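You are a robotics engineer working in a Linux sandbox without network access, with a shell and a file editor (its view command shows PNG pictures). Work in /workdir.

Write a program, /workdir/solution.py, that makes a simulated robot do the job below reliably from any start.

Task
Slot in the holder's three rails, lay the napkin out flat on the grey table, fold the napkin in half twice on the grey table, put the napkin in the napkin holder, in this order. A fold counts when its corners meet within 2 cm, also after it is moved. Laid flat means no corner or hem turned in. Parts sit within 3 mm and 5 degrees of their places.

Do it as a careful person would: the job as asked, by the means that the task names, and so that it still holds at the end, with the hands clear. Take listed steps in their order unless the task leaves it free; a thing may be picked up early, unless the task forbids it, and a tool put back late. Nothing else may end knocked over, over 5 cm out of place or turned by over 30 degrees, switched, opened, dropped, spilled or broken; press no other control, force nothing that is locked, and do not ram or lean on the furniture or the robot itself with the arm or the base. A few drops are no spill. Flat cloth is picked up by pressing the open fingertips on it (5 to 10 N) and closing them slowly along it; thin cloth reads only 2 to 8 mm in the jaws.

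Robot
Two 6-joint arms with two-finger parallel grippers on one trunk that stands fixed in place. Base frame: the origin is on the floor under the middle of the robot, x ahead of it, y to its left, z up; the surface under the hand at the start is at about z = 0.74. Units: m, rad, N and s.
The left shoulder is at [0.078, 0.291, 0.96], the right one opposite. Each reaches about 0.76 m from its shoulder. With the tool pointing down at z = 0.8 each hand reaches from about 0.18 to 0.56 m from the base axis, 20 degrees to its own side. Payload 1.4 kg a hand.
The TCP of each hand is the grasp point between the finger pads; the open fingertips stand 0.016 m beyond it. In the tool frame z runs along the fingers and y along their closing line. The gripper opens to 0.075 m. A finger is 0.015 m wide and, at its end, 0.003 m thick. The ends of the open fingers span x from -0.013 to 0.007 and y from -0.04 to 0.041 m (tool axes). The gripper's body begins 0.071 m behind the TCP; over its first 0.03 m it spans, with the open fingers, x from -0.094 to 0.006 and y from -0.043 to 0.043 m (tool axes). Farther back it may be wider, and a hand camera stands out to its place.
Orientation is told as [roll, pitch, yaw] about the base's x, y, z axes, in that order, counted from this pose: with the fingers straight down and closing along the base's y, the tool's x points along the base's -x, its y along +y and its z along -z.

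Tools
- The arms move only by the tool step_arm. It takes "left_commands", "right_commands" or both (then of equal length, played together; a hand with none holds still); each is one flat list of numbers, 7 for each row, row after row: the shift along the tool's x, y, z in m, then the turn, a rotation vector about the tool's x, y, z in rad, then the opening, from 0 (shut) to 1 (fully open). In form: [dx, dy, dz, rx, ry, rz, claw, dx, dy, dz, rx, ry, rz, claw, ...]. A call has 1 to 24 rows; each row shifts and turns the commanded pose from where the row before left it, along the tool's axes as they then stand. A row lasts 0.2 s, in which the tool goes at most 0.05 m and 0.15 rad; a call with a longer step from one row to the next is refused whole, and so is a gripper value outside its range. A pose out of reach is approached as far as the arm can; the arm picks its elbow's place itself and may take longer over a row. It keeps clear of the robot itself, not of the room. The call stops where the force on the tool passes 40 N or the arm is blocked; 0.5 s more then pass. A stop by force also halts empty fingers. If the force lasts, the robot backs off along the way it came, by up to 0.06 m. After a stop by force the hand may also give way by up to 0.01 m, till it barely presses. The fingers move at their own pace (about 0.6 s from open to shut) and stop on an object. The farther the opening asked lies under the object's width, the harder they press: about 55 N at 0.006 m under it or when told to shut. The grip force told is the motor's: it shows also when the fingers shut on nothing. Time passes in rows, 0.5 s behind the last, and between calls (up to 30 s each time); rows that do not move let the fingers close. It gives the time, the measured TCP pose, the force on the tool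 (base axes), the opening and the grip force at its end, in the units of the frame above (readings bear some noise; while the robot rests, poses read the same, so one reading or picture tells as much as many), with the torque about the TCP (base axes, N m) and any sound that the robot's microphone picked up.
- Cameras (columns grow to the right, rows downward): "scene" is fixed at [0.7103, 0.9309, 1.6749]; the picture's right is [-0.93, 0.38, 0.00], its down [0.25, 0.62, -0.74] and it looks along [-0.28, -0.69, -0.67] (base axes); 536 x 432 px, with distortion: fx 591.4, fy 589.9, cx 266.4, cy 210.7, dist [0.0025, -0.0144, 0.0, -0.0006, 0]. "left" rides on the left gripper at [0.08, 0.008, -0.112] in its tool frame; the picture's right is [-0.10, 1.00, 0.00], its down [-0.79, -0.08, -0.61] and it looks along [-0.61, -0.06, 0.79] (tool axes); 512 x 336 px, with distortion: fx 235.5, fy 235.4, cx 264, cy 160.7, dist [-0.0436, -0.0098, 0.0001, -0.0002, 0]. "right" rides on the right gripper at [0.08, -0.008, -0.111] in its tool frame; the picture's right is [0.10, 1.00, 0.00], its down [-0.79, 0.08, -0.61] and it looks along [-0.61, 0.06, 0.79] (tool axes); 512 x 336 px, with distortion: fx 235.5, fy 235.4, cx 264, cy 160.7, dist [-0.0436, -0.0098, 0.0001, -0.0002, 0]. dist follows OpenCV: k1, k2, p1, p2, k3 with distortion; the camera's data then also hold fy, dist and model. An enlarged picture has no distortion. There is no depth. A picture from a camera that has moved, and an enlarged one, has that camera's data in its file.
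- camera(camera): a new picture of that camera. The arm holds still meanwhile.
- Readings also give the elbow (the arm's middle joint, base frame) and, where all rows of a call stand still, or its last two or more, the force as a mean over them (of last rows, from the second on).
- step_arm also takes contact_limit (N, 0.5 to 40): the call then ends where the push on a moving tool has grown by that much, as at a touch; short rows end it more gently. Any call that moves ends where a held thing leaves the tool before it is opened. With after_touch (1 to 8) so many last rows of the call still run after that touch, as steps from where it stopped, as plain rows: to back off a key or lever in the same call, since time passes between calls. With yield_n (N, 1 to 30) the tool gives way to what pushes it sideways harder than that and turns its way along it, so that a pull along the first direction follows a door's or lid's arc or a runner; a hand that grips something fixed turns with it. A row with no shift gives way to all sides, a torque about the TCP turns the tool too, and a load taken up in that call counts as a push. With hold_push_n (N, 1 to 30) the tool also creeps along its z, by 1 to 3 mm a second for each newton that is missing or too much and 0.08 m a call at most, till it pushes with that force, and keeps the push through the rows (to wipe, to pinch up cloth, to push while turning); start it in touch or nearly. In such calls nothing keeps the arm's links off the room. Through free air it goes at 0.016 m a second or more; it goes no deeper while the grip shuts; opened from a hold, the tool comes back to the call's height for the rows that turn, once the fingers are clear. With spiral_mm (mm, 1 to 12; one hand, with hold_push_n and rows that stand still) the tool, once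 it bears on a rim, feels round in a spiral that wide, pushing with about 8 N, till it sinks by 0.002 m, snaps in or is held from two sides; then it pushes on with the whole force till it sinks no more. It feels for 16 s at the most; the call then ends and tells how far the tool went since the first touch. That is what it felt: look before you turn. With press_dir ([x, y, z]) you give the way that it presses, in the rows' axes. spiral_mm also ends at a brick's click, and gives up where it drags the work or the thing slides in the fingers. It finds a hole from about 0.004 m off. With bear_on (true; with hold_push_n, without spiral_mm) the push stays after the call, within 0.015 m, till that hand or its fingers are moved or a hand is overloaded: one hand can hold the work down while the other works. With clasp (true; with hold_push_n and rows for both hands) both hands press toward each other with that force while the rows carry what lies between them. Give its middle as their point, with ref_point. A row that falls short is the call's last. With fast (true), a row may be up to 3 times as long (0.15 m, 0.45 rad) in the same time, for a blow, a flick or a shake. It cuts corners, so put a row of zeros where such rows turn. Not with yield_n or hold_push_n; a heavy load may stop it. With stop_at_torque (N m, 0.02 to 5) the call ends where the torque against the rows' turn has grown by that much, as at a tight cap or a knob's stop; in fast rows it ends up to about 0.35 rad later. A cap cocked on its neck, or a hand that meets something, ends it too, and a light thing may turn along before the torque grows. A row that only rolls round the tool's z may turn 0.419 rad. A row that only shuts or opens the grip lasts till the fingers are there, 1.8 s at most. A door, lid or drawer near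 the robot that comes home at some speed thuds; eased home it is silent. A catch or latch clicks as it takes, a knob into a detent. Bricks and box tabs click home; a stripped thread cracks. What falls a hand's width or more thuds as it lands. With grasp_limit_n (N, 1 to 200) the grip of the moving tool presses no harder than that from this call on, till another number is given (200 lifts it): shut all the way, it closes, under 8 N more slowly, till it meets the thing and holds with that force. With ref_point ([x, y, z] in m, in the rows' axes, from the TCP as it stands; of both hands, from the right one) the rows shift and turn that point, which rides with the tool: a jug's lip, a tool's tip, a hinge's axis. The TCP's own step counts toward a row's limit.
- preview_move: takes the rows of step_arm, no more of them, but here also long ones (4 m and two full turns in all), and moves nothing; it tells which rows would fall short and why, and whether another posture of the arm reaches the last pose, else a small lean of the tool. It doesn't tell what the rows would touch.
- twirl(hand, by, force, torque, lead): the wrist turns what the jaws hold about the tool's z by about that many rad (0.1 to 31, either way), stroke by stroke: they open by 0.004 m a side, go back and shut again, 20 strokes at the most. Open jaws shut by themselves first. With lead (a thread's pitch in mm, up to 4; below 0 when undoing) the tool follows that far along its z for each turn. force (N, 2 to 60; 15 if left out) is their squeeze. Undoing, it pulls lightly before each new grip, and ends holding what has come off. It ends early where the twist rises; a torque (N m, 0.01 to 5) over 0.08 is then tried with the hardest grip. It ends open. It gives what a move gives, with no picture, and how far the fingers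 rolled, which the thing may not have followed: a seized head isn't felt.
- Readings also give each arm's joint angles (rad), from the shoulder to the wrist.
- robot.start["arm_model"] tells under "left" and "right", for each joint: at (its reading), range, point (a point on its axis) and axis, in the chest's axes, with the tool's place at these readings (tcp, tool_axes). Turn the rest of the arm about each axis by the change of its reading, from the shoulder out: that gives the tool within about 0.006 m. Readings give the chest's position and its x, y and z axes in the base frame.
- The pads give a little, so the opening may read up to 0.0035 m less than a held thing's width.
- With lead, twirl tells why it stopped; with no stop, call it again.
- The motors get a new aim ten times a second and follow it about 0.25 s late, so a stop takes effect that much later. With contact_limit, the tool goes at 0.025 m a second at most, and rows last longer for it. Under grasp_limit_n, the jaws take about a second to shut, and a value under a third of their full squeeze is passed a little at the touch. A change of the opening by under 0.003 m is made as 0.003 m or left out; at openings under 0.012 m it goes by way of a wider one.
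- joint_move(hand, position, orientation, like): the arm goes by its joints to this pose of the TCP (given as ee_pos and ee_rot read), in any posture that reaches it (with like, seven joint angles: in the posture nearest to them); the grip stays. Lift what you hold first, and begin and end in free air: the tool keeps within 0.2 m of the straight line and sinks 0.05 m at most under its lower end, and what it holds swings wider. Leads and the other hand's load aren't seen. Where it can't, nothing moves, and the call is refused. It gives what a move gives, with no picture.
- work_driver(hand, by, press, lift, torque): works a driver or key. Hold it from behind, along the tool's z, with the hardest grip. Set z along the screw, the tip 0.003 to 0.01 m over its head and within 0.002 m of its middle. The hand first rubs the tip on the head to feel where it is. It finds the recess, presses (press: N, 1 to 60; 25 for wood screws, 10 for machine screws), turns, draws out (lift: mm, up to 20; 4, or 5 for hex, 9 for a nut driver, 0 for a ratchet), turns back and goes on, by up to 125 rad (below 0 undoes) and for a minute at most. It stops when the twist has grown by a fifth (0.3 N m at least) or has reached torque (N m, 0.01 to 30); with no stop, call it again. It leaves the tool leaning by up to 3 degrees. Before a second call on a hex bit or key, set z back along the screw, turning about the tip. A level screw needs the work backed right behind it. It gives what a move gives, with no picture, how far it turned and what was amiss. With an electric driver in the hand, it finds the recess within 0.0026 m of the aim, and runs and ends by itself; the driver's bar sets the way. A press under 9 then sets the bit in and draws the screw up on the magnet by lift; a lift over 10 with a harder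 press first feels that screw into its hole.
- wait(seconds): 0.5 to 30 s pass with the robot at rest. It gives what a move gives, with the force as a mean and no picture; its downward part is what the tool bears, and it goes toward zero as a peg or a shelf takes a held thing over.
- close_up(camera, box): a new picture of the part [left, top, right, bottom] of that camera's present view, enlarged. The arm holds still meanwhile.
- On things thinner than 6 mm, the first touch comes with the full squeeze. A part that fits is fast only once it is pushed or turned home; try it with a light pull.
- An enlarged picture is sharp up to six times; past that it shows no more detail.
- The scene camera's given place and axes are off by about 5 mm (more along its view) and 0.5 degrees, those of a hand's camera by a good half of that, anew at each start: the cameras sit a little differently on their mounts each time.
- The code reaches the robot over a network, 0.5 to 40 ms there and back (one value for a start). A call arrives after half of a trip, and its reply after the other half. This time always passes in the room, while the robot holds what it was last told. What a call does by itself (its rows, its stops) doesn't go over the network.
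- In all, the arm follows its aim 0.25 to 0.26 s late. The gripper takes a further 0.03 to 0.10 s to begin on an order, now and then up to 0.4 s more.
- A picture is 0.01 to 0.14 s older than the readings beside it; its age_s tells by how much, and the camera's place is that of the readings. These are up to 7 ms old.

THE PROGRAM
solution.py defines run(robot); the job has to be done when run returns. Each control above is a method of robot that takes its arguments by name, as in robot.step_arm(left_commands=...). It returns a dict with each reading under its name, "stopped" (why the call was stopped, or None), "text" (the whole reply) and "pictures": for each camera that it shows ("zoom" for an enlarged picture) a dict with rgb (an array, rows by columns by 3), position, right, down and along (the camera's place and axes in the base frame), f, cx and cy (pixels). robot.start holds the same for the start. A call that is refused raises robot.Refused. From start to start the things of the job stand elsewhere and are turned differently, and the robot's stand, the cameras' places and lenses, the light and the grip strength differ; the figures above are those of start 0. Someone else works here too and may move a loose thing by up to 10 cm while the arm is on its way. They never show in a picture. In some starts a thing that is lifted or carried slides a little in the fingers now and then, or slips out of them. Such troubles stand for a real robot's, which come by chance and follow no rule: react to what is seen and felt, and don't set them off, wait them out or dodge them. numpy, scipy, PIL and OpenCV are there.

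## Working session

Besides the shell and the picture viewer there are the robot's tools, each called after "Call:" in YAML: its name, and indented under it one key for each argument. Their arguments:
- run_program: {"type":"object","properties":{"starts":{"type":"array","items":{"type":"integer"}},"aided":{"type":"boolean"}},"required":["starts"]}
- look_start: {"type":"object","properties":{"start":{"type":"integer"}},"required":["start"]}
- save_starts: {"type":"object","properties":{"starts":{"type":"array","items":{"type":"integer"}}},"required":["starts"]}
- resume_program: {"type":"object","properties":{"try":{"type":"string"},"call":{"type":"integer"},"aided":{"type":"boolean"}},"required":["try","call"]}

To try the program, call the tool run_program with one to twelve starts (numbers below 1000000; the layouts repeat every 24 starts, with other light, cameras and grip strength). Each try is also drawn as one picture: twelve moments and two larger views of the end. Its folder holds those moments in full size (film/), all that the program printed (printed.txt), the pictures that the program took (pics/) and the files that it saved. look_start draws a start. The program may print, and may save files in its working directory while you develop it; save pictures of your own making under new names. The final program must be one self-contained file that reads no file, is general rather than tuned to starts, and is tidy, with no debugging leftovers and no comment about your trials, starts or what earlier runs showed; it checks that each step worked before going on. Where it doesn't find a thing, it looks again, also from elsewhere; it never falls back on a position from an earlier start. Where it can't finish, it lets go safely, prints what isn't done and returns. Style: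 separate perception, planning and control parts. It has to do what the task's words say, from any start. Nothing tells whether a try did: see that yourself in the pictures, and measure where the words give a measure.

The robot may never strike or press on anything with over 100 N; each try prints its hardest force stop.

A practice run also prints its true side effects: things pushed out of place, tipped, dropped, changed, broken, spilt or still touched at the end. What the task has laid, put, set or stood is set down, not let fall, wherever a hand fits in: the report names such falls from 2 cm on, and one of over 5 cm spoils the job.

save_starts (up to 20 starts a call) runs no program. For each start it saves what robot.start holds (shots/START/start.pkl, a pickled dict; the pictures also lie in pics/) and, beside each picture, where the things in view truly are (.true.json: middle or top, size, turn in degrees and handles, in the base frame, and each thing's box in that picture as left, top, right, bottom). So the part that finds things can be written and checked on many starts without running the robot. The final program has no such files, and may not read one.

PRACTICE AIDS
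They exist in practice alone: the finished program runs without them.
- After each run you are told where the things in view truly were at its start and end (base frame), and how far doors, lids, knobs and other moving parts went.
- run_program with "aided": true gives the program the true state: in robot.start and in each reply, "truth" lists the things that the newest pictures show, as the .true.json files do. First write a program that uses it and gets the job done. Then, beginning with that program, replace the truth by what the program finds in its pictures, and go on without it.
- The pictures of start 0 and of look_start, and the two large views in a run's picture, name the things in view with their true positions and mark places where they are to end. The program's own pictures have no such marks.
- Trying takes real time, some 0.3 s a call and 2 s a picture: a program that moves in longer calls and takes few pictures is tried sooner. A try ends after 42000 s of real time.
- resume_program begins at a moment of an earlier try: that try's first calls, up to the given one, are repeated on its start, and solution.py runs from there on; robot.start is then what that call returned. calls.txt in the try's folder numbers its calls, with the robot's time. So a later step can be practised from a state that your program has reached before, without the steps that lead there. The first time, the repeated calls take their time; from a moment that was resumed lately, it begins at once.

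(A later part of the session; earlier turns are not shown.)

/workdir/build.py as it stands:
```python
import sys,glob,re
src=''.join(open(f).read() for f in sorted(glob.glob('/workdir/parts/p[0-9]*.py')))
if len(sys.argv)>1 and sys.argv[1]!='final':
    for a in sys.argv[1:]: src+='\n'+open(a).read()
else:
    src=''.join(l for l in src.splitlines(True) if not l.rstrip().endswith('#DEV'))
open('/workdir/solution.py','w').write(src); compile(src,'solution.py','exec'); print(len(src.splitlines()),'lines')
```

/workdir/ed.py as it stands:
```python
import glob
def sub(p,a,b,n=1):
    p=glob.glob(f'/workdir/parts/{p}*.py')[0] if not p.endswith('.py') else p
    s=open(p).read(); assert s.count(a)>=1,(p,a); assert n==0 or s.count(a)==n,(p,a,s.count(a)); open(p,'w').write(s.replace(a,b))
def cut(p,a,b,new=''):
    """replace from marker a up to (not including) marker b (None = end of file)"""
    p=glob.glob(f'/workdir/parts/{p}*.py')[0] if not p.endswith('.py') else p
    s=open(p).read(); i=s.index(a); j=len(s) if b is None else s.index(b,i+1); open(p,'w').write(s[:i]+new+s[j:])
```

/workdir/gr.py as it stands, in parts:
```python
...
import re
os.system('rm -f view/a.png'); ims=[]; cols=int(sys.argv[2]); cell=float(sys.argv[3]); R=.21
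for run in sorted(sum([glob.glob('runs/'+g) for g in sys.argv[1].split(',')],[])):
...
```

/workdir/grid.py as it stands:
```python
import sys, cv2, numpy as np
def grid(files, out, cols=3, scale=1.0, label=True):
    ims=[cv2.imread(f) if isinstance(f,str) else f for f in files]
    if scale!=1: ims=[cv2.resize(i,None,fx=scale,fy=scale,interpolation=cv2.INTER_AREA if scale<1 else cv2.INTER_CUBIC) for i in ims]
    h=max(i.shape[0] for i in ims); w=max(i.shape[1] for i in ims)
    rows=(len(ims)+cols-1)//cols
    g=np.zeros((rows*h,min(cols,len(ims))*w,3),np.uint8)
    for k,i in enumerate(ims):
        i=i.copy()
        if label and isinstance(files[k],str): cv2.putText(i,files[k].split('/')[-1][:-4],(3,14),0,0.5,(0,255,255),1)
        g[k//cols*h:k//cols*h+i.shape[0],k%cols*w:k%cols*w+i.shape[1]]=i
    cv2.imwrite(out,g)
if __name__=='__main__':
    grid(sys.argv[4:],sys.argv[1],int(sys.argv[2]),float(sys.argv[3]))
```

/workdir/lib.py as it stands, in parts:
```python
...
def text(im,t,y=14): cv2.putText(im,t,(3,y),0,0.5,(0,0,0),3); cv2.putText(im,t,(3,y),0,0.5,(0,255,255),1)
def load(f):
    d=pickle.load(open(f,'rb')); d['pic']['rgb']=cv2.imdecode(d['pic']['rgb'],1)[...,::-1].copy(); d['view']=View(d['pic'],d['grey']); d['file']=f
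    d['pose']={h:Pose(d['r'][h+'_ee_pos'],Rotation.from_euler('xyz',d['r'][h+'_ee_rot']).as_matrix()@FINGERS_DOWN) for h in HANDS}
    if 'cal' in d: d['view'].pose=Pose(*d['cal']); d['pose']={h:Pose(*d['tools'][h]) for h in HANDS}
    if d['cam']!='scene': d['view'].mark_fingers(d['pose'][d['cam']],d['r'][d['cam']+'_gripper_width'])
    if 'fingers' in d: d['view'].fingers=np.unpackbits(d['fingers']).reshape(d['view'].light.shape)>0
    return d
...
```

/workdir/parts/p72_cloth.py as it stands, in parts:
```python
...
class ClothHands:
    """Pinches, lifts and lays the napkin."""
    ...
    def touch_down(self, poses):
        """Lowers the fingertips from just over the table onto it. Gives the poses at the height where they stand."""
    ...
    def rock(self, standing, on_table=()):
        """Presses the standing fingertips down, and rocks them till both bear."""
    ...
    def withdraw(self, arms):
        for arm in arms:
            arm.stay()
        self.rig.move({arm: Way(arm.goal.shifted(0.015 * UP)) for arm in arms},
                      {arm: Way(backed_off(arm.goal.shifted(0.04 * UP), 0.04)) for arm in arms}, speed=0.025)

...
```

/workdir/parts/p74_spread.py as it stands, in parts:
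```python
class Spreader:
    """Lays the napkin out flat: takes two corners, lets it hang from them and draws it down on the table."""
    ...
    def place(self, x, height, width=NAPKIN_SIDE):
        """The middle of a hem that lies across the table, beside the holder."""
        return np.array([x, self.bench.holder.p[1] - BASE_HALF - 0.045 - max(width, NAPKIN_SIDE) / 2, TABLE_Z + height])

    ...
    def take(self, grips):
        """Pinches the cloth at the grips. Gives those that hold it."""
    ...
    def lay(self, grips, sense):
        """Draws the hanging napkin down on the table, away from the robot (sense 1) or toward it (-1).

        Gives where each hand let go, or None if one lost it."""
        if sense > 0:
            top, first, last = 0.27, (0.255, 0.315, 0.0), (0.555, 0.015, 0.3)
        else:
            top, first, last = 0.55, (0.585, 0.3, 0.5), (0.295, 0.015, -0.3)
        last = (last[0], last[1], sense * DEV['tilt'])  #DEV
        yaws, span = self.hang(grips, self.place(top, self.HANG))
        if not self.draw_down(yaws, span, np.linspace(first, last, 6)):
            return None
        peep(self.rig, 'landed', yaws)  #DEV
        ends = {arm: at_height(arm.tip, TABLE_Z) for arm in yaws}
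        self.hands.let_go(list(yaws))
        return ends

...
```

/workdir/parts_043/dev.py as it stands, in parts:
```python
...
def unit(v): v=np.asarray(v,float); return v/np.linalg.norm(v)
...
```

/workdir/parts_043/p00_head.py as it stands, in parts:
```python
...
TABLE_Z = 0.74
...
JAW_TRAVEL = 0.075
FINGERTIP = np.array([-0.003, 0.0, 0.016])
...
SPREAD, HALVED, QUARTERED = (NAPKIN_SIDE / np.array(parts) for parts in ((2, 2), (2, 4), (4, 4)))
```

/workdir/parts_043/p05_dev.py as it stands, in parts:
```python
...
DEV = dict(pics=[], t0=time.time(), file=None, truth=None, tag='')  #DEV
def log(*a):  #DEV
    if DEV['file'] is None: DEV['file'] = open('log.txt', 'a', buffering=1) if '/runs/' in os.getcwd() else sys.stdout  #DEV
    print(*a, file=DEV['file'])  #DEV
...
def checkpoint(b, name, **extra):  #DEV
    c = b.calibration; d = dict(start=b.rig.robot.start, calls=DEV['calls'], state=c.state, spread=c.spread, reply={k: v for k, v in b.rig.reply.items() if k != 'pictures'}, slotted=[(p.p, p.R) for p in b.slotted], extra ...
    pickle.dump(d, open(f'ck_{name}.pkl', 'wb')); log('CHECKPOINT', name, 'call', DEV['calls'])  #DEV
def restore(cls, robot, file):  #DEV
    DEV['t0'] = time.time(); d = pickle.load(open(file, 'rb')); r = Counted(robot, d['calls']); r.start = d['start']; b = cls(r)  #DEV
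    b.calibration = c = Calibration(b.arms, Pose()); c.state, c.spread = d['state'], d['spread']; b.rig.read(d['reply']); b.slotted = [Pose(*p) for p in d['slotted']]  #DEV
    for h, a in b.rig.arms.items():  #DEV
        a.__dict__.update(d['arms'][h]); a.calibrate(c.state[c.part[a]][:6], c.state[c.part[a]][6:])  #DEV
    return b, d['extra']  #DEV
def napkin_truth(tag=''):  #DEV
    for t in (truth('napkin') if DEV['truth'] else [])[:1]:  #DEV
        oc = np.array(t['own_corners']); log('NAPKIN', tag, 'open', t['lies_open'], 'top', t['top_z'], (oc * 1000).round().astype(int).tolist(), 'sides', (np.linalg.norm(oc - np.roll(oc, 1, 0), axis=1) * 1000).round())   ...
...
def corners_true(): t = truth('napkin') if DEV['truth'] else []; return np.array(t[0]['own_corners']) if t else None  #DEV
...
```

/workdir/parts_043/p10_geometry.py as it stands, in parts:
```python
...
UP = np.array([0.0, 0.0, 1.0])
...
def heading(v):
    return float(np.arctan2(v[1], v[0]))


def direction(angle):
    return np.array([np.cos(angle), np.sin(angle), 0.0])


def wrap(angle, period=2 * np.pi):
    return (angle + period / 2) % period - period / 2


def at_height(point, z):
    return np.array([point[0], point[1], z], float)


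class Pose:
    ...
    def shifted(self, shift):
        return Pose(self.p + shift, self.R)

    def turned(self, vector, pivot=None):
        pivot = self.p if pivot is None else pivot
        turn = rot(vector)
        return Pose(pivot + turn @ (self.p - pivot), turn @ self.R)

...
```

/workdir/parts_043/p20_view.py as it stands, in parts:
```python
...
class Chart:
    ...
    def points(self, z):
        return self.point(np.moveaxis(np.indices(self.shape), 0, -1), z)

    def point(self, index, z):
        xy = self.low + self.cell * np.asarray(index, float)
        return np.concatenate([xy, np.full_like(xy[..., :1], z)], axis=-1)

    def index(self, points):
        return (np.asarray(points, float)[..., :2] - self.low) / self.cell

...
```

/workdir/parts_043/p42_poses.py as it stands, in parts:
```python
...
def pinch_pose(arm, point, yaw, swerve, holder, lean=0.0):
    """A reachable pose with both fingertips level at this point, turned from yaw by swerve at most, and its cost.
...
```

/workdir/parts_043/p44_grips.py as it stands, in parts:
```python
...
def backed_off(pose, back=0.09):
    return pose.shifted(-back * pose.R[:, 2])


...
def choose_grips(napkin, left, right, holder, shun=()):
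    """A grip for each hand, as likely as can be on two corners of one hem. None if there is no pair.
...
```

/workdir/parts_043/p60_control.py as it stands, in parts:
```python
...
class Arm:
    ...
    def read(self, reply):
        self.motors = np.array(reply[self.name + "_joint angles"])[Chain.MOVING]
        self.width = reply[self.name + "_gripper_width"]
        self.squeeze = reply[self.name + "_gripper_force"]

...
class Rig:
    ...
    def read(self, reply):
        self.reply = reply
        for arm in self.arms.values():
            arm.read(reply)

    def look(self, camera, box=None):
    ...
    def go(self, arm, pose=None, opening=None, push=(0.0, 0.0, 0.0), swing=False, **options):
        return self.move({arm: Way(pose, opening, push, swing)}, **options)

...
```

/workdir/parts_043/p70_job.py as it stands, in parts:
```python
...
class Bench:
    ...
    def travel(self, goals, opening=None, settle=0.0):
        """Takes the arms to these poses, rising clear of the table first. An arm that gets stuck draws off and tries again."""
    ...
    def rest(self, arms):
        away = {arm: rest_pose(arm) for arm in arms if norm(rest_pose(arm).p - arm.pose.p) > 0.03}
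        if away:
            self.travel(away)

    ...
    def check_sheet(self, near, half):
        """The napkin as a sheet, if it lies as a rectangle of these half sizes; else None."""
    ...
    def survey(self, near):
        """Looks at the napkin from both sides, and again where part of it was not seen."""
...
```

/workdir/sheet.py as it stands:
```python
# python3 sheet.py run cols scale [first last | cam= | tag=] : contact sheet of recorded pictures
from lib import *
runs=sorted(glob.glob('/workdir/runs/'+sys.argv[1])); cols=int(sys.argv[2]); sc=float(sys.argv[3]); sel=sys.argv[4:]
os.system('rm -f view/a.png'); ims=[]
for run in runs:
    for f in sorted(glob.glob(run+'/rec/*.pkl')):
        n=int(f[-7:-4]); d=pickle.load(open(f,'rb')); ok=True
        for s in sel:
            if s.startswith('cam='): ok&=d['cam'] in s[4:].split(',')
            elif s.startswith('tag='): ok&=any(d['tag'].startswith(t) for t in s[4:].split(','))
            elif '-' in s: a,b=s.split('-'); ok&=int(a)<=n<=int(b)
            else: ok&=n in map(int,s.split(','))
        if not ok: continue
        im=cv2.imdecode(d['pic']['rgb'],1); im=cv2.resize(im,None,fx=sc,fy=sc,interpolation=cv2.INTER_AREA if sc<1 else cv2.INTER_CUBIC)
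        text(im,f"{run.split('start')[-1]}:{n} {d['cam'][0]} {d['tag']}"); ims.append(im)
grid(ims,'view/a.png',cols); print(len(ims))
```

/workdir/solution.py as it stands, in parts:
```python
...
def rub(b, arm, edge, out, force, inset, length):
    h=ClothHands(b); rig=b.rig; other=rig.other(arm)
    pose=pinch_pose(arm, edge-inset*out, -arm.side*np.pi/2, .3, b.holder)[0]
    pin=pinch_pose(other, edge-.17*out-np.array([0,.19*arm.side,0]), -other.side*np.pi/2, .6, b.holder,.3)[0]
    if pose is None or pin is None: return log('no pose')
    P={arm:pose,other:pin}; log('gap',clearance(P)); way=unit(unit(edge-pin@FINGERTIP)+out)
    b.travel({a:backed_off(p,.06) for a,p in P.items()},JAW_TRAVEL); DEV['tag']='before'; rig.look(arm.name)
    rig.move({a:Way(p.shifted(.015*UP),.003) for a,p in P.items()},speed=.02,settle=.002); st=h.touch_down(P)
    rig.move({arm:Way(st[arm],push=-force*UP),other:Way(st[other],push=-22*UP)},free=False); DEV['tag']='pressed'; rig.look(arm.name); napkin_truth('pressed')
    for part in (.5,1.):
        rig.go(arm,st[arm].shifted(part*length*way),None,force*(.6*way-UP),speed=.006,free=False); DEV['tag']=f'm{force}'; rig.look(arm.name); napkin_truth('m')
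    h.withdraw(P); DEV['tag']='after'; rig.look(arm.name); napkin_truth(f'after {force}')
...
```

View /workdir/view/a.png

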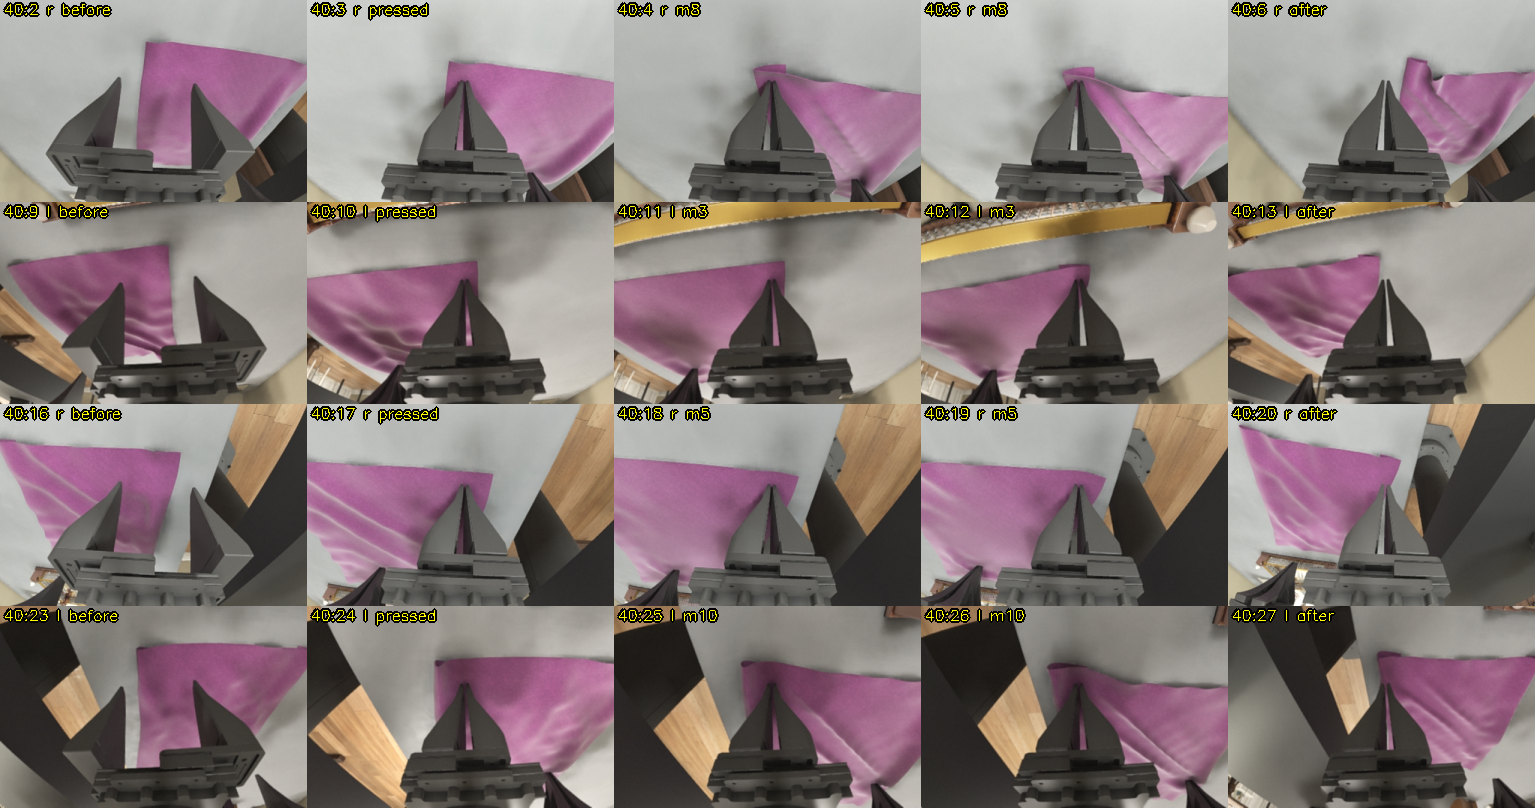

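```bash
cd /workdir; grep -h "NAPKIN check\|CHECKP" runs/044_start67/log.txt | cut -c1-200 | tail -4; cat > exp.py <<'EOF'
def stroke(b, arm, start, out, tilt=0.0, o0=0.025):
    h=ClothHands(b); rig=b.rig
    pose=pinch_pose(arm, start-o0/2*out, wrap(heading(out)+np.pi/2,np.pi), .3, b.holder)[0]
    if pose is None: return log('no pose')
    sg=np.sign(pose.R[:,1]@out); out=at_height(sg*pose.R[:,1],0.)
    b.travel({arm:backed_off(pose,.06)},JAW_TRAVEL); DEV['tag']='before'; rig.look(arm.name)
    rig.go(arm,pose.shifted(.03*UP),o0,speed=.02,settle=.002); rig.go(arm,pose.shifted(.015*UP),speed=.02); st=h.touch_down({arm:pose}); h.rock(st); DEV['tag']='pressed'; rig.look(arm.name)
    g=arm.goal; g=g.turned(tilt*np.cross(out,UP), g@FINGERTIP)
    for part in (.5,1.):
        d=part*(JAW_TRAVEL-o0)
        rig.go(arm,g.shifted(d/2*out+tilt*d/2*UP),o0+d,-7*UP,speed=.006,free=False); DEV['tag']=f'm t{tilt}'; rig.look(arm.name)
    h.withdraw([arm]); DEV['tag']='after'; rig.look(arm.name); napkin_truth(f'after {tilt}')
def run(robot):
    b,_=restore(Bench,robot,'/workdir/runs/044_start67/ck_round_CALL.pkl'); DEV['limit']=600; sp=Spreader(b); rig=b.rig
    try:
        for k,back in ((2,.008),(3,.008),(3,-.015),(2,-.015)):
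            DEV['tag']='survey'; n=b.survey(sp.place(.44,0)); napkin_truth('before'); out=-sp.ACROSS; C=corners_true()
            off=min((c.point-C[1] for c in n.corners),key=norm); log('off',off); c=at_height(C[k]+off,TABLE_Z); b.rest([rig.left])
            stroke(b,rig.right,c+back*out+np.array([.025 if k==2 else -.03,0,0]),out)
        b.check_sheet(sp.place(.44,0),SPREAD)
    except Exception:
        import traceback; log('ERROR',traceback.format_exc())
EOF
```

```text
NAPKIN check1 open 0.79 top 0.757 [[607, -23, 741], [281, 0, 741], [270, -242, 741], [590, -208, 743]] sides [186. 327. 242. 322.]
CHECKPOINT round_507 call 507
NAPKIN check1 open 0.66 top 0.773 [[557, -15, 741], [285, 1, 741], [250, -248, 744], [539, -197, 760]] sides [184. 272. 251. 294.]
CHECKPOINT round_576 call 576
```

```bash
cd /workdir; sed -i 's/CALL/507/' exp.py; python build.py exp.py
```

```text
2379 lines
```

Call:
resume_program:
  try: "044_start67"
  call: 507
  aided: true

```text
start 67: the program ran to its end; ended at 706 s after 78 calls; force stops 0; side effects: none; picture: runs/047_start67/film.png
truly, at the start (base frame, m): rhinestone rail middle [0.218, 0.221, 0.752], turned -90.0 degrees; rhinestone rail middle [0.263, 0.183, 0.752], turned -82.0 degrees; rhinestone rail middle [0.334, 0.199, 0.752], turned -92.0 degrees; napkin middle [0.451, -0.138, 0.757], its own corners [[0.485, -0.12, 0.741], [0.543, -0.17, 0.75], [0.474, -0.262, 0.741], [0.365, -0.045, 0.741]], 33% lying open; grey table top [0.545, -0.07, 0.74], turned -90.0 degrees; napkin holder top [0.49, 0.205, 0.748], turned -90.0 degrees; napkin holder middle [0.49, 0.205, 0.766], turned -90.0 degrees; little drawer middle [0.449, 0.415, 0.755], turned -90.0 degrees; little drawer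 middle [0.294, 0.455, 0.755], turned -90.0 degrees; chest top middle [0.455, 0.558, 0.755], turned -90.0 degrees; little drawer middle [0.294, 0.58, 0.755], turned -90.0 degrees
truly, at the end (base frame, m): rhinestone rail middle [0.49, 0.091, 0.76], turned 0.0 degrees; rhinestone rail middle [0.489, 0.32, 0.76], turned 0.0 degrees; rhinestone rail middle [0.605, 0.206, 0.76], turned -90.0 degrees; napkin middle [0.43, -0.239, 0.749], its own corners [[0.514, -0.262, 0.741], [0.297, -0.205, 0.741], [0.338, -0.306, 0.752], [0.598, -0.269, 0.748]], 47% lying open; grey table top [0.545, -0.07, 0.74], turned -90.0 degrees; napkin holder top [0.49, 0.205, 0.748], turned -90.0 degrees; little drawer middle [0.294, 0.455, 0.755], turned -90.0 degrees; little drawer middle [0.449, 0.415, 0.755], turned -90.0 degrees; red tape gun middle [0.399, -0.576, 0.769], turned 10.0 degrees; napkin holder middle [0.49, 0.205, 0.766], turned -90.0 degrees; brown carton left bottom flap middle [0.308, -0.765, 0.748], turned to 0.0 degrees (shut 90.0, open 0.0); brown carton left wall middle [0.395, -0.765, 0.748], turned to 2.0 degrees (shut 90.0, open 0.0); brown carton front bottom flap middle [0.304, -0.79, 0.742], turned to 0.0 degrees (shut 90.0, open 0.0); brown carton middle [0.395, -0.79, 0.742], turned -90.0 degrees; brown carton left top flap middle [0.482, -0.765, 0.748], turned to 0.0 degrees (shut 90.0, open 0.0)
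truly, parts that move: brown carton left bottom flap turns from 90 (shut) to 0 (open) degrees: 0 at the start, 0 to 0 on the way, 0 at the end; brown carton left wall turns from 90 (shut) to 0 (open) degrees: 2 at the start, 2 to 2 on the way, 2 at the end; brown carton front bottom flap turns from 90 (shut) to 0 (open) degrees: 0 at the start, 0 to 0 on the way, 0 at the end; brown carton left top flap turns from 90 (shut) to 0 (open) degrees: 0 at the start, 0 to 0 on the way, 0 at the end
```

```bash
cd /workdir; grep -h "NAPKIN\|no pose\|ERROR\|TEXT\|gap" runs/047_start67/log.txt | cut -c1-200; python sheet.py 047_start67 5 0.6 tag=before,pressed,m,after | tail -1
```

```text
NAPKIN before open 0.43 top 0.779 [[511, -265, 741], [301, -205, 741], [348, -323, 755], [595, -276, 750]] sides [ 85. 218. 128. 251.]
NAPKIN after 0.0 open 0.42 top 0.778 [[511, -265, 741], [301, -204, 741], [339, -301, 755], [595, -276, 750]] sides [ 85. 219. 105. 257.]
NAPKIN before open 0.42 top 0.778 [[511, -265, 741], [301, -204, 741], [339, -301, 755], [595, -276, 750]] sides [ 85. 219. 105. 257.]
NAPKIN after 0.0 open 0.43 top 0.777 [[517, -257, 741], [301, -204, 741], [339, -302, 755], [603, -265, 746]] sides [ 87. 222. 106. 267.]
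NAPKIN before open 0.43 top 0.777 [[517, -257, 741], [301, -204, 741], [339, -302, 755], [603, -265, 746]] sides [ 87. 222. 106. 267.]
NAPKIN after 0.0 open 0.46 top 0.776 [[514, -262, 741], [301, -204, 741], [340, -301, 755], [598, -269, 748]] sides [ 85. 221. 105. 260.]
NAPKIN before open 0.46 top 0.776 [[514, -262, 741], [301, -204, 741], [340, -301, 755], [598, -269, 748]] sides [ 85. 221. 105. 260.]
NAPKIN after 0.0 open 0.47 top 0.776 [[514, -262, 741], [297, -205, 741], [338, -306, 752], [598, -269, 748]] sides [ 85. 224. 110. 263.]
NAPKIN check1 open 0.47 top 0.776 [[514, -262, 741], [297, -205, 741], [338, -306, 752], [598, -269, 748]] sides [ 85. 224. 110. 263.]
20
```

```bash
cd /workdir; python - <<'EOF'
from ed import *
sub('p74',"(0.255, 0.315, 0.0), (0.555, 0.015, 0.3)","(0.23, 0.315, 0.0), (0.53, 0.015, 0.3)")
sub('p74',"(0.585, 0.3, 0.5), (0.295, 0.015, -0.3)","(0.61, 0.29, 0.6), (0.33, 0.015, -0.3)")
s=open('exp.py').read()
s=s[:s.index('def run')].replace("wrap(heading(out)+np.pi/2,np.pi)","-arm.side*np.pi/2")+'''def run(robot):
    b,_=restore(Bench,robot,'/workdir/runs/044_start40/ck_round_368.pkl'); DEV['limit']=600; sp=Spreader(b); rig=b.rig
    try:
        n=b.survey(sp.place(.44,0)); DEV['tilt']=.3
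        grips=choose_grips(n,rig.left,rig.right,b.holder,[(c.point,5) for c in n.corners if c.point[0]>.4])
        ends=sp.lay(sp.take(grips),1); b.check_sheet(sp.place(.44,0),SPREAD); checkpoint(b,'flipped')
        for arm,inset in ((rig.right,.014),(rig.left,.04),(rig.right,.014),(rig.left,.014)):
            DEV['tag']='survey'; n=b.survey(sp.place(.44,0)); napkin_truth('before'); out=-direction(0.)
            c=n.points[(n.points@unit(out+arm.side*sp.ACROSS)).argmax()]; y=c[1]-.025*arm.side; P=n.points[abs(n.points[:,1]-y)<.004]
            stroke(b,arm,P[(P@out).argmax()]-inset*out,out)
        b.check_sheet(sp.place(.44,0),SPREAD)
    except Exception:
        import traceback; log('ERROR',traceback.format_exc())
'''
open('exp.py','w').write(s)
EOF
python build.py exp.py
```

```text
2382 lines
```

Call:
resume_program:
  try: "044_start40"
  call: 368
  aided: true

```text
start 40: the program ran to its end; ended at 629 s after 104 calls; force stops 0; side effects: none; picture: runs/048_start40/film.png
truly, at the start (base frame, m): rhinestone rail middle [0.233, 0.21, 0.752], turned -84.0 degrees; rhinestone rail middle [0.288, 0.223, 0.752], turned -90.0 degrees; rhinestone rail middle [0.325, 0.177, 0.752], turned -93.0 degrees; napkin middle [0.432, -0.159, 0.753], its own corners [[0.449, -0.101, 0.741], [0.521, -0.107, 0.751], [0.525, -0.273, 0.741], [0.31, -0.131, 0.741]], 36% lying open; grey table top [0.545, -0.07, 0.74], turned -90.0 degrees; napkin holder top [0.49, 0.205, 0.748], turned -90.0 degrees; napkin holder middle [0.49, 0.205, 0.766], turned -90.0 degrees; little drawer middle [0.449, 0.415, 0.755], turned -90.0 degrees; little drawer middle [0.294, 0.455, 0.755], turned -90.0 degrees
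truly, at the end (base frame, m): rhinestone rail middle [0.489, 0.091, 0.76], turned 0.0 degrees; rhinestone rail middle [0.488, 0.321, 0.76], turned 0.0 degrees; rhinestone rail middle [0.605, 0.207, 0.76], turned -90.0 degrees; napkin middle [0.371, -0.117, 0.742], its own corners [[0.446, 0.052, 0.743], [0.217, 0.051, 0.741], [0.216, -0.285, 0.743], [0.422, -0.28, 0.742]], 82% lying open; grey table top [0.545, -0.07, 0.74], turned -90.0 degrees; napkin holder top [0.489, 0.206, 0.748], turned -90.0 degrees; little drawer middle [0.294, 0.455, 0.755], turned -90.0 degrees; little drawer middle [0.294, 0.58, 0.755], turned -90.0 degrees; little drawer middle [0.449, 0.415, 0.755], turned -90.0 degrees; red tape gun middle [0.399, -0.576, 0.769], turned 10.0 degrees; napkin holder middle [0.489, 0.206, 0.766], turned -90.0 degrees; brown carton left bottom flap middle [0.308, -0.765, 0.748], turned to 0.0 degrees (shut 90.0, open 0.0); brown carton left wall middle [0.395, -0.765, 0.748], turned to 2.0 degrees (shut 90.0, open 0.0); brown carton front bottom flap middle [0.304, -0.79, 0.742], turned to 0.0 degrees (shut 90.0, open 0.0); brown carton middle [0.395, -0.79, 0.742], turned -90.0 degrees; brown carton left top flap middle [0.482, -0.765, 0.748], turned to 0.0 degrees (shut 90.0, open 0.0)
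truly, parts that move: brown carton left bottom flap turns from 90 (shut) to 0 (open) degrees: 0 at the start, 0 to 0 on the way, 0 at the end; brown carton left wall turns from 90 (shut) to 0 (open) degrees: 2 at the start, 2 to 2 on the way, 2 at the end; brown carton front bottom flap turns from 90 (shut) to 0 (open) degrees: 0 at the start, 0 to 0 on the way, 0 at the end; brown carton left top flap turns from 90 (shut) to 0 (open) degrees: 0 at the start, 0 to 0 on the way, 0 at the end
```

```bash
cd /workdir; grep -h "NAPKIN\|no pose\|ERROR\|TEXT\|gap" runs/048_start40/log.txt | cut -c1-200; python sheet.py 048_start40 5 0.6 tag=before,pressed,m,after | tail -1; cp view/a.png view/b.png; python zc.py 048_start40 z-check 2 0.001
```

```text
NAPKIN z-hang open 0.11 top 1.094 [[272, 33, 1069], [251, 50, 855], [260, -268, 828], [271, -293, 1026]] sides [329. 216. 319. 200.]
NAPKIN check1 open 0.79 top 0.772 [[543, 26, 742], [328, 49, 746], [308, -281, 745], [507, -296, 742]] sides [324. 216. 331. 200.]
NAPKIN before open 0.79 top 0.772 [[543, 26, 742], [328, 49, 746], [308, -281, 745], [507, -296, 742]] sides [324. 216. 331. 200.]
NAPKIN after 0.0 open 0.8 top 0.773 [[539, 14, 742], [325, 53, 747], [267, -276, 743], [470, -305, 742]] sides [326. 218. 334. 205.]
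NAPKIN before open 0.8 top 0.773 [[539, 14, 742], [325, 53, 747], [267, -276, 743], [470, -305, 742]] sides [326. 218. 334. 205.]
NAPKIN after 0.0 open 0.81 top 0.766 [[500, 44, 742], [275, 50, 747], [265, -286, 743], [469, -288, 742]] sides [333. 225. 336. 204.]
NAPKIN before open 0.81 top 0.766 [[500, 44, 742], [275, 50, 747], [265, -286, 743], [469, -288, 742]] sides [333. 225. 336. 204.]
NAPKIN after 0.0 open 0.81 top 0.765 [[493, 25, 742], [271, 51, 746], [224, -280, 743], [429, -301, 742]] sides [332. 224. 334. 206.]
NAPKIN before open 0.81 top 0.765 [[493, 25, 742], [271, 51, 746], [224, -280, 743], [429, -301, 742]] sides [332. 224. 334. 206.]
NAPKIN after 0.0 open 0.82 top 0.762 [[446, 52, 743], [217, 51, 741], [216, -285, 743], [422, -280, 742]] sides [333. 229. 336. 206.]
NAPKIN check1 open 0.82 top 0.762 [[446, 52, 743], [217, 51, 741], [216, -285, 743], [422, -280, 742]] sides [333. 229. 336. 206.]
20
2
```

View /workdir/view/b.png

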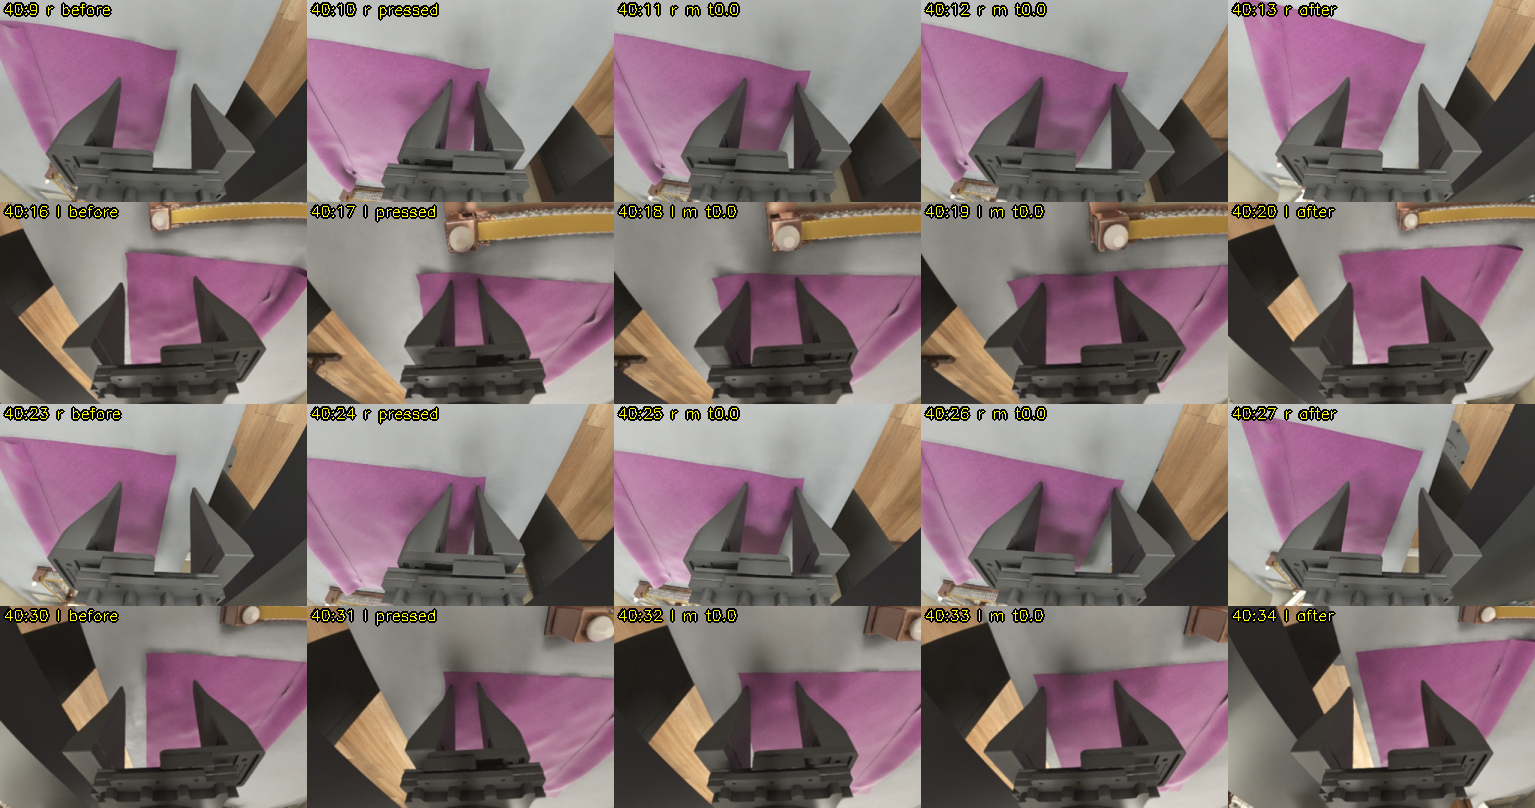

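View /workdir/view/a.png

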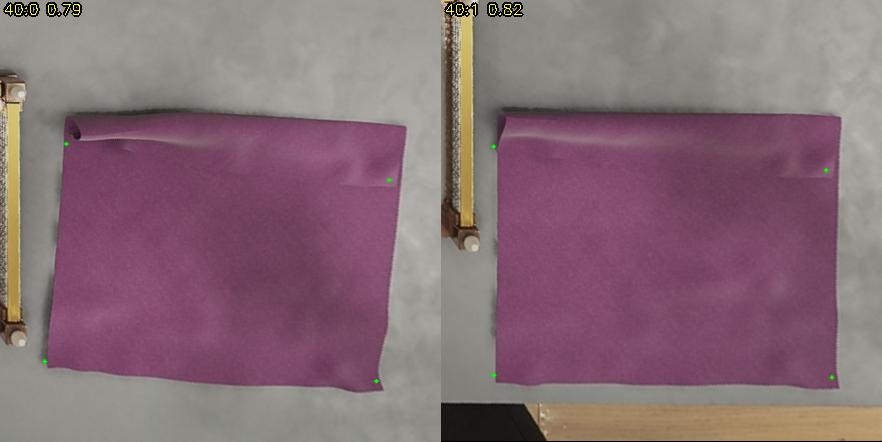

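```bash
cd /workdir; python - <<'EOF'
s=open('exp.py').read()
s=s[:s.index('        for arm,inset')]+'''        for arm,tilt,o0,inset in ((rig.right,.02,.025,.008),(rig.left,.02,.025,.008),(rig.right,.02,.035,-.008),(rig.left,.01,.035,-.008),(rig.right,.02,.035,-.008)):
            DEV['tag']='survey'; n=b.survey(sp.place(.44,0)); napkin_truth('before'); out=direction(0.); C=corners_true(); k=3 if arm is rig.right else 0
            off=min((c.point-C[2 if k else 1] for c in n.corners),key=norm); log('off',off); c=at_height(C[k]+off,TABLE_Z)
            stroke(b,arm,c+inset*out-.025*arm.side*sp.ACROSS,out,tilt,o0)
        b.check_sheet(sp.place(.44,0),SPREAD)
    except Exception:
        import traceback; log('ERROR',traceback.format_exc())
'''
open('exp.py','w').write(s)
from ed import *
sub('p74',"(0.23, 0.315, 0.0), (0.53, 0.015, 0.3)","(0.22, 0.3, 0.0), (0.5, 0.015, 0.3)")
EOF
python build.py exp.py
```

```text
2382 lines
```

Call:
resume_program:
  try: "044_start40"
  call: 368
  aided: true

```text
start 40: the program ran to its end; ended at 624 s after 118 calls; force stops 0; side effects: none; picture: runs/049_start40/film.png
truly, at the start (base frame, m): rhinestone rail middle [0.233, 0.21, 0.752], turned -84.0 degrees; rhinestone rail middle [0.288, 0.223, 0.752], turned -90.0 degrees; rhinestone rail middle [0.325, 0.177, 0.752], turned -93.0 degrees; napkin middle [0.432, -0.159, 0.753], its own corners [[0.449, -0.101, 0.741], [0.521, -0.107, 0.751], [0.525, -0.273, 0.741], [0.31, -0.131, 0.741]], 36% lying open; grey table top [0.545, -0.07, 0.74], turned -90.0 degrees; napkin holder top [0.49, 0.205, 0.748], turned -90.0 degrees; napkin holder middle [0.49, 0.205, 0.766], turned -90.0 degrees; little drawer middle [0.449, 0.415, 0.755],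 turned -90.0 degrees; little drawer middle [0.294, 0.455, 0.755], turned -90.0 degrees
truly, at the end (base frame, m): rhinestone rail middle [0.489, 0.091, 0.76], turned 0.0 degrees; rhinestone rail middle [0.488, 0.321, 0.76], turned 0.0 degrees; rhinestone rail middle [0.605, 0.207, 0.76], turned -90.0 degrees; napkin middle [0.471, -0.131, 0.744], its own corners [[0.549, 0.023, 0.742], [0.341, 0.046, 0.742], [0.322, -0.282, 0.745], [0.512, -0.291, 0.742]], 70% lying open; grey table top [0.545, -0.07, 0.74], turned -90.0 degrees; napkin holder top [0.489, 0.206, 0.748], turned -90.0 degrees; little drawer middle [0.294, 0.455, 0.755], turned -90.0 degrees; little drawer middle [0.294, 0.58, 0.755], turned -90.0 degrees; little drawer middle [0.449, 0.415, 0.755], turned -90.0 degrees; red tape gun middle [0.399, -0.576, 0.769], turned 10.0 degrees; napkin holder middle [0.489, 0.206, 0.766], turned -90.0 degrees; brown carton left bottom flap middle [0.308, -0.765, 0.748], turned to 0.0 degrees (shut 90.0, open 0.0); brown carton left wall middle [0.395, -0.765, 0.748], turned to 2.0 degrees (shut 90.0, open 0.0); brown carton front bottom flap middle [0.304, -0.79, 0.742], turned to 0.0 degrees (shut 90.0, open 0.0); brown carton middle [0.395, -0.79, 0.742], turned -90.0 degrees; brown carton left top flap middle [0.482, -0.765, 0.748], turned to 0.0 degrees (shut 90.0, open 0.0)
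truly, parts that move: brown carton left bottom flap turns from 90 (shut) to 0 (open) degrees: 0 at the start, 0 to 0 on the way, 0 at the end; brown carton left wall turns from 90 (shut) to 0 (open) degrees: 2 at the start, 2 to 2 on the way, 2 at the end; brown carton front bottom flap turns from 90 (shut) to 0 (open) degrees: 0 at the start, 0 to 0 on the way, 0 at the end; brown carton left top flap turns from 90 (shut) to 0 (open) degrees: 0 at the start, 0 to 0 on the way, 0 at the end
```

```bash
cd /workdir; grep -h "NAPKIN\|no pose\|ERROR\|TEXT\|gap" runs/049_start40/log.txt | grep -v before | cut -c1-200; python sheet.py 049_start40 5 0.6 tag=before,pressed,m,after | tail -1; cp view/a.png view/b.png; python zc.py 049_start40 z-check 2 0.001
```

```text
NAPKIN z-hang open 0.11 top 1.093 [[272, 33, 1069], [260, 50, 853], [262, -271, 828], [274, -294, 1023]] sides [330. 217. 322. 197.]
NAPKIN check1 open 0.68 top 0.771 [[521, 23, 742], [306, 48, 742], [284, -278, 745], [472, -296, 742]] sides [323. 216. 327. 189.]
NAPKIN after 0.02 open 0.69 top 0.768 [[518, 27, 742], [304, 24, 745], [327, -306, 745], [500, -291, 742]] sides [319. 214. 331. 174.]
NAPKIN after 0.02 open 0.67 top 0.767 [[508, 29, 742], [305, 22, 744], [327, -306, 745], [500, -291, 742]] sides [320. 203. 329. 174.]
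NAPKIN after 0.02 open 0.68 top 0.764 [[509, 27, 742], [305, 22, 744], [326, -306, 745], [514, -293, 742]] sides [320. 204. 329. 188.]
NAPKIN after 0.01 open 0.69 top 0.764 [[551, 25, 742], [341, 46, 742], [324, -284, 745], [507, -291, 742]] sides [319. 211. 330. 183.]
NAPKIN after 0.02 open 0.7 top 0.763 [[549, 23, 742], [341, 46, 742], [322, -282, 745], [512, -291, 742]] sides [316. 209. 329. 190.]
NAPKIN check1 open 0.7 top 0.763 [[549, 23, 742], [341, 46, 742], [322, -282, 745], [512, -291, 742]] sides [316. 209. 329. 190.]
25
2
```

View /workdir/view/b.png

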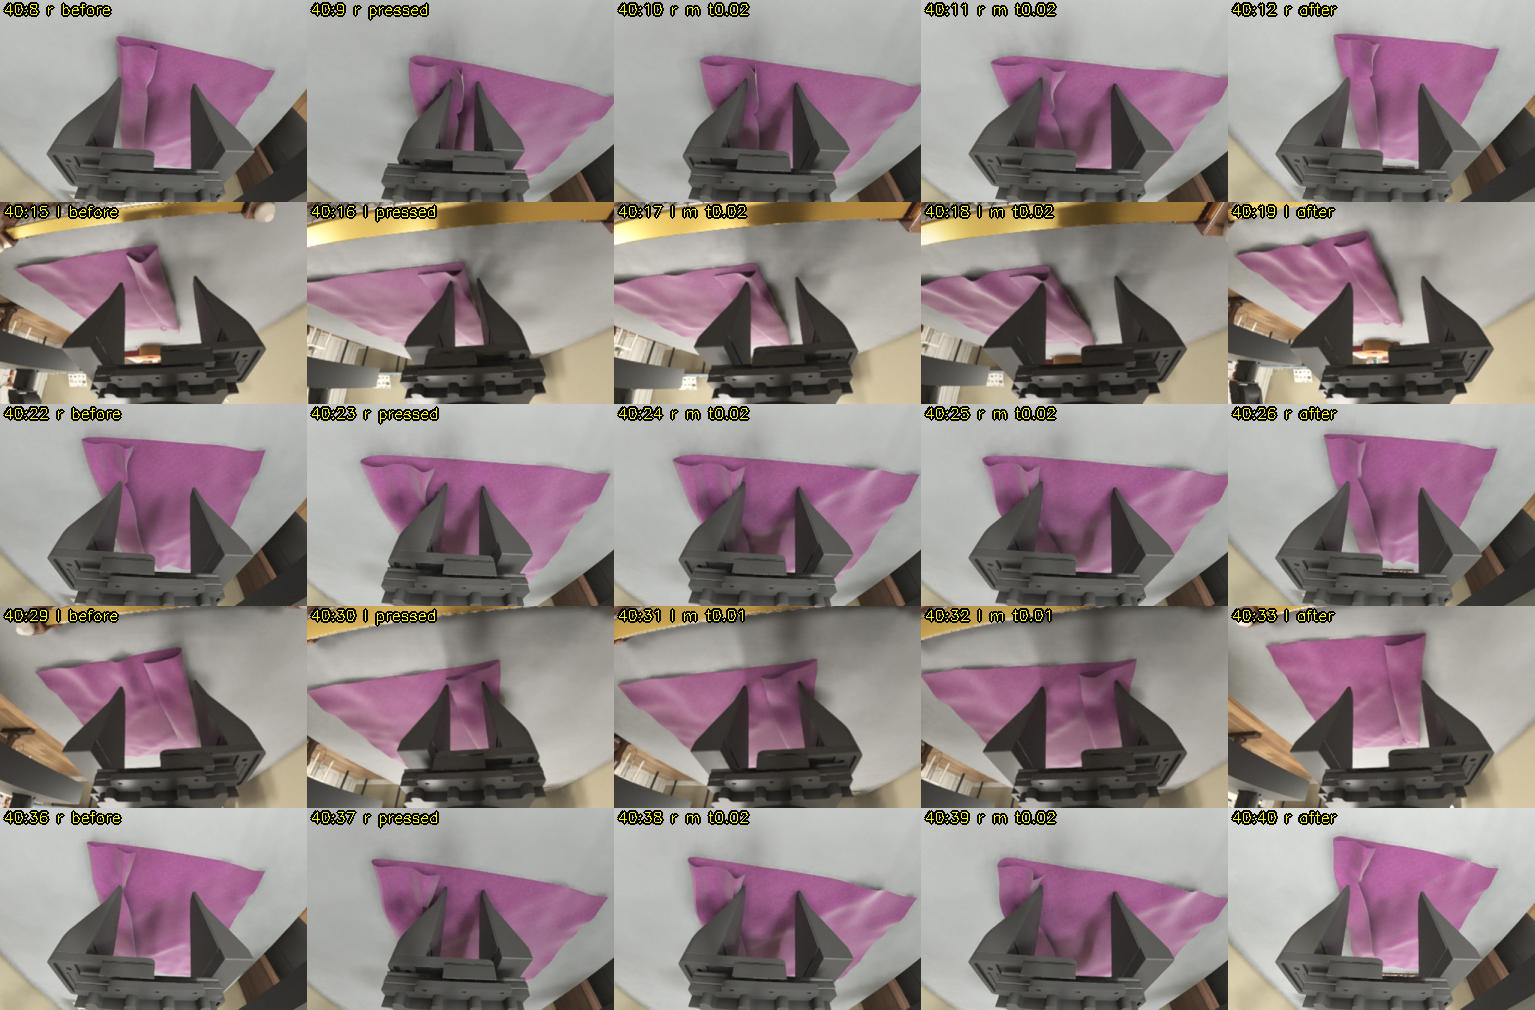

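View /workdir/view/a.png

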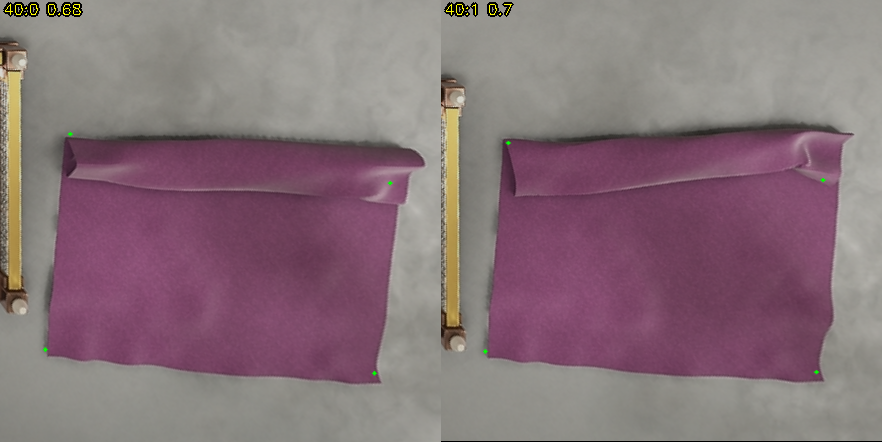

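```bash
cd /workdir
cat > v.py <<'EOF'
# python v.py run:round,... tags cols scale : hand pictures of given rounds
from lib import *
import re
ims=[]; tags=sys.argv[2].split(','); os.system('rm -f view/a.png')
for spec in sys.argv[1].split(','):
    run,k=spec.split(':'); run='runs/'+run.replace('_','_start'); n=-1; got={}
    for l in open(run+'/log.txt'):
        n+=l.startswith('GRIPS'); m=re.match(r'  pic (\d+) (\w+) (\S+)',l)
        if m and n==int(k)-1 and m[3] in tags: got.setdefault((m[2],m[3]),int(m[1]))
    for cam in ('left','right','scene'):
        for t in tags:
            if (cam,t) in got:
                d=pickle.load(open(f'{run}/rec/{got[cam,t]:03d}.pkl','rb')); im=cv2.imdecode(d['pic']['rgb'],1)
                if cam!='scene': im=im[40:250,140:390]
                im=cv2.resize(im,None,fx=float(sys.argv[4]),fy=float(sys.argv[4])); text(im,f'{spec[4:]} {cam[0]} {t}'); ims.append(im)
grid(ims,'view/a.png',int(sys.argv[3])); print(len(ims))
EOF
python v.py 044_1002:1,044_79:1,044_50:6,044_1038:1,044_50:2,044_79:2 landed,tab,drawn 6 1
```

```text
36
```

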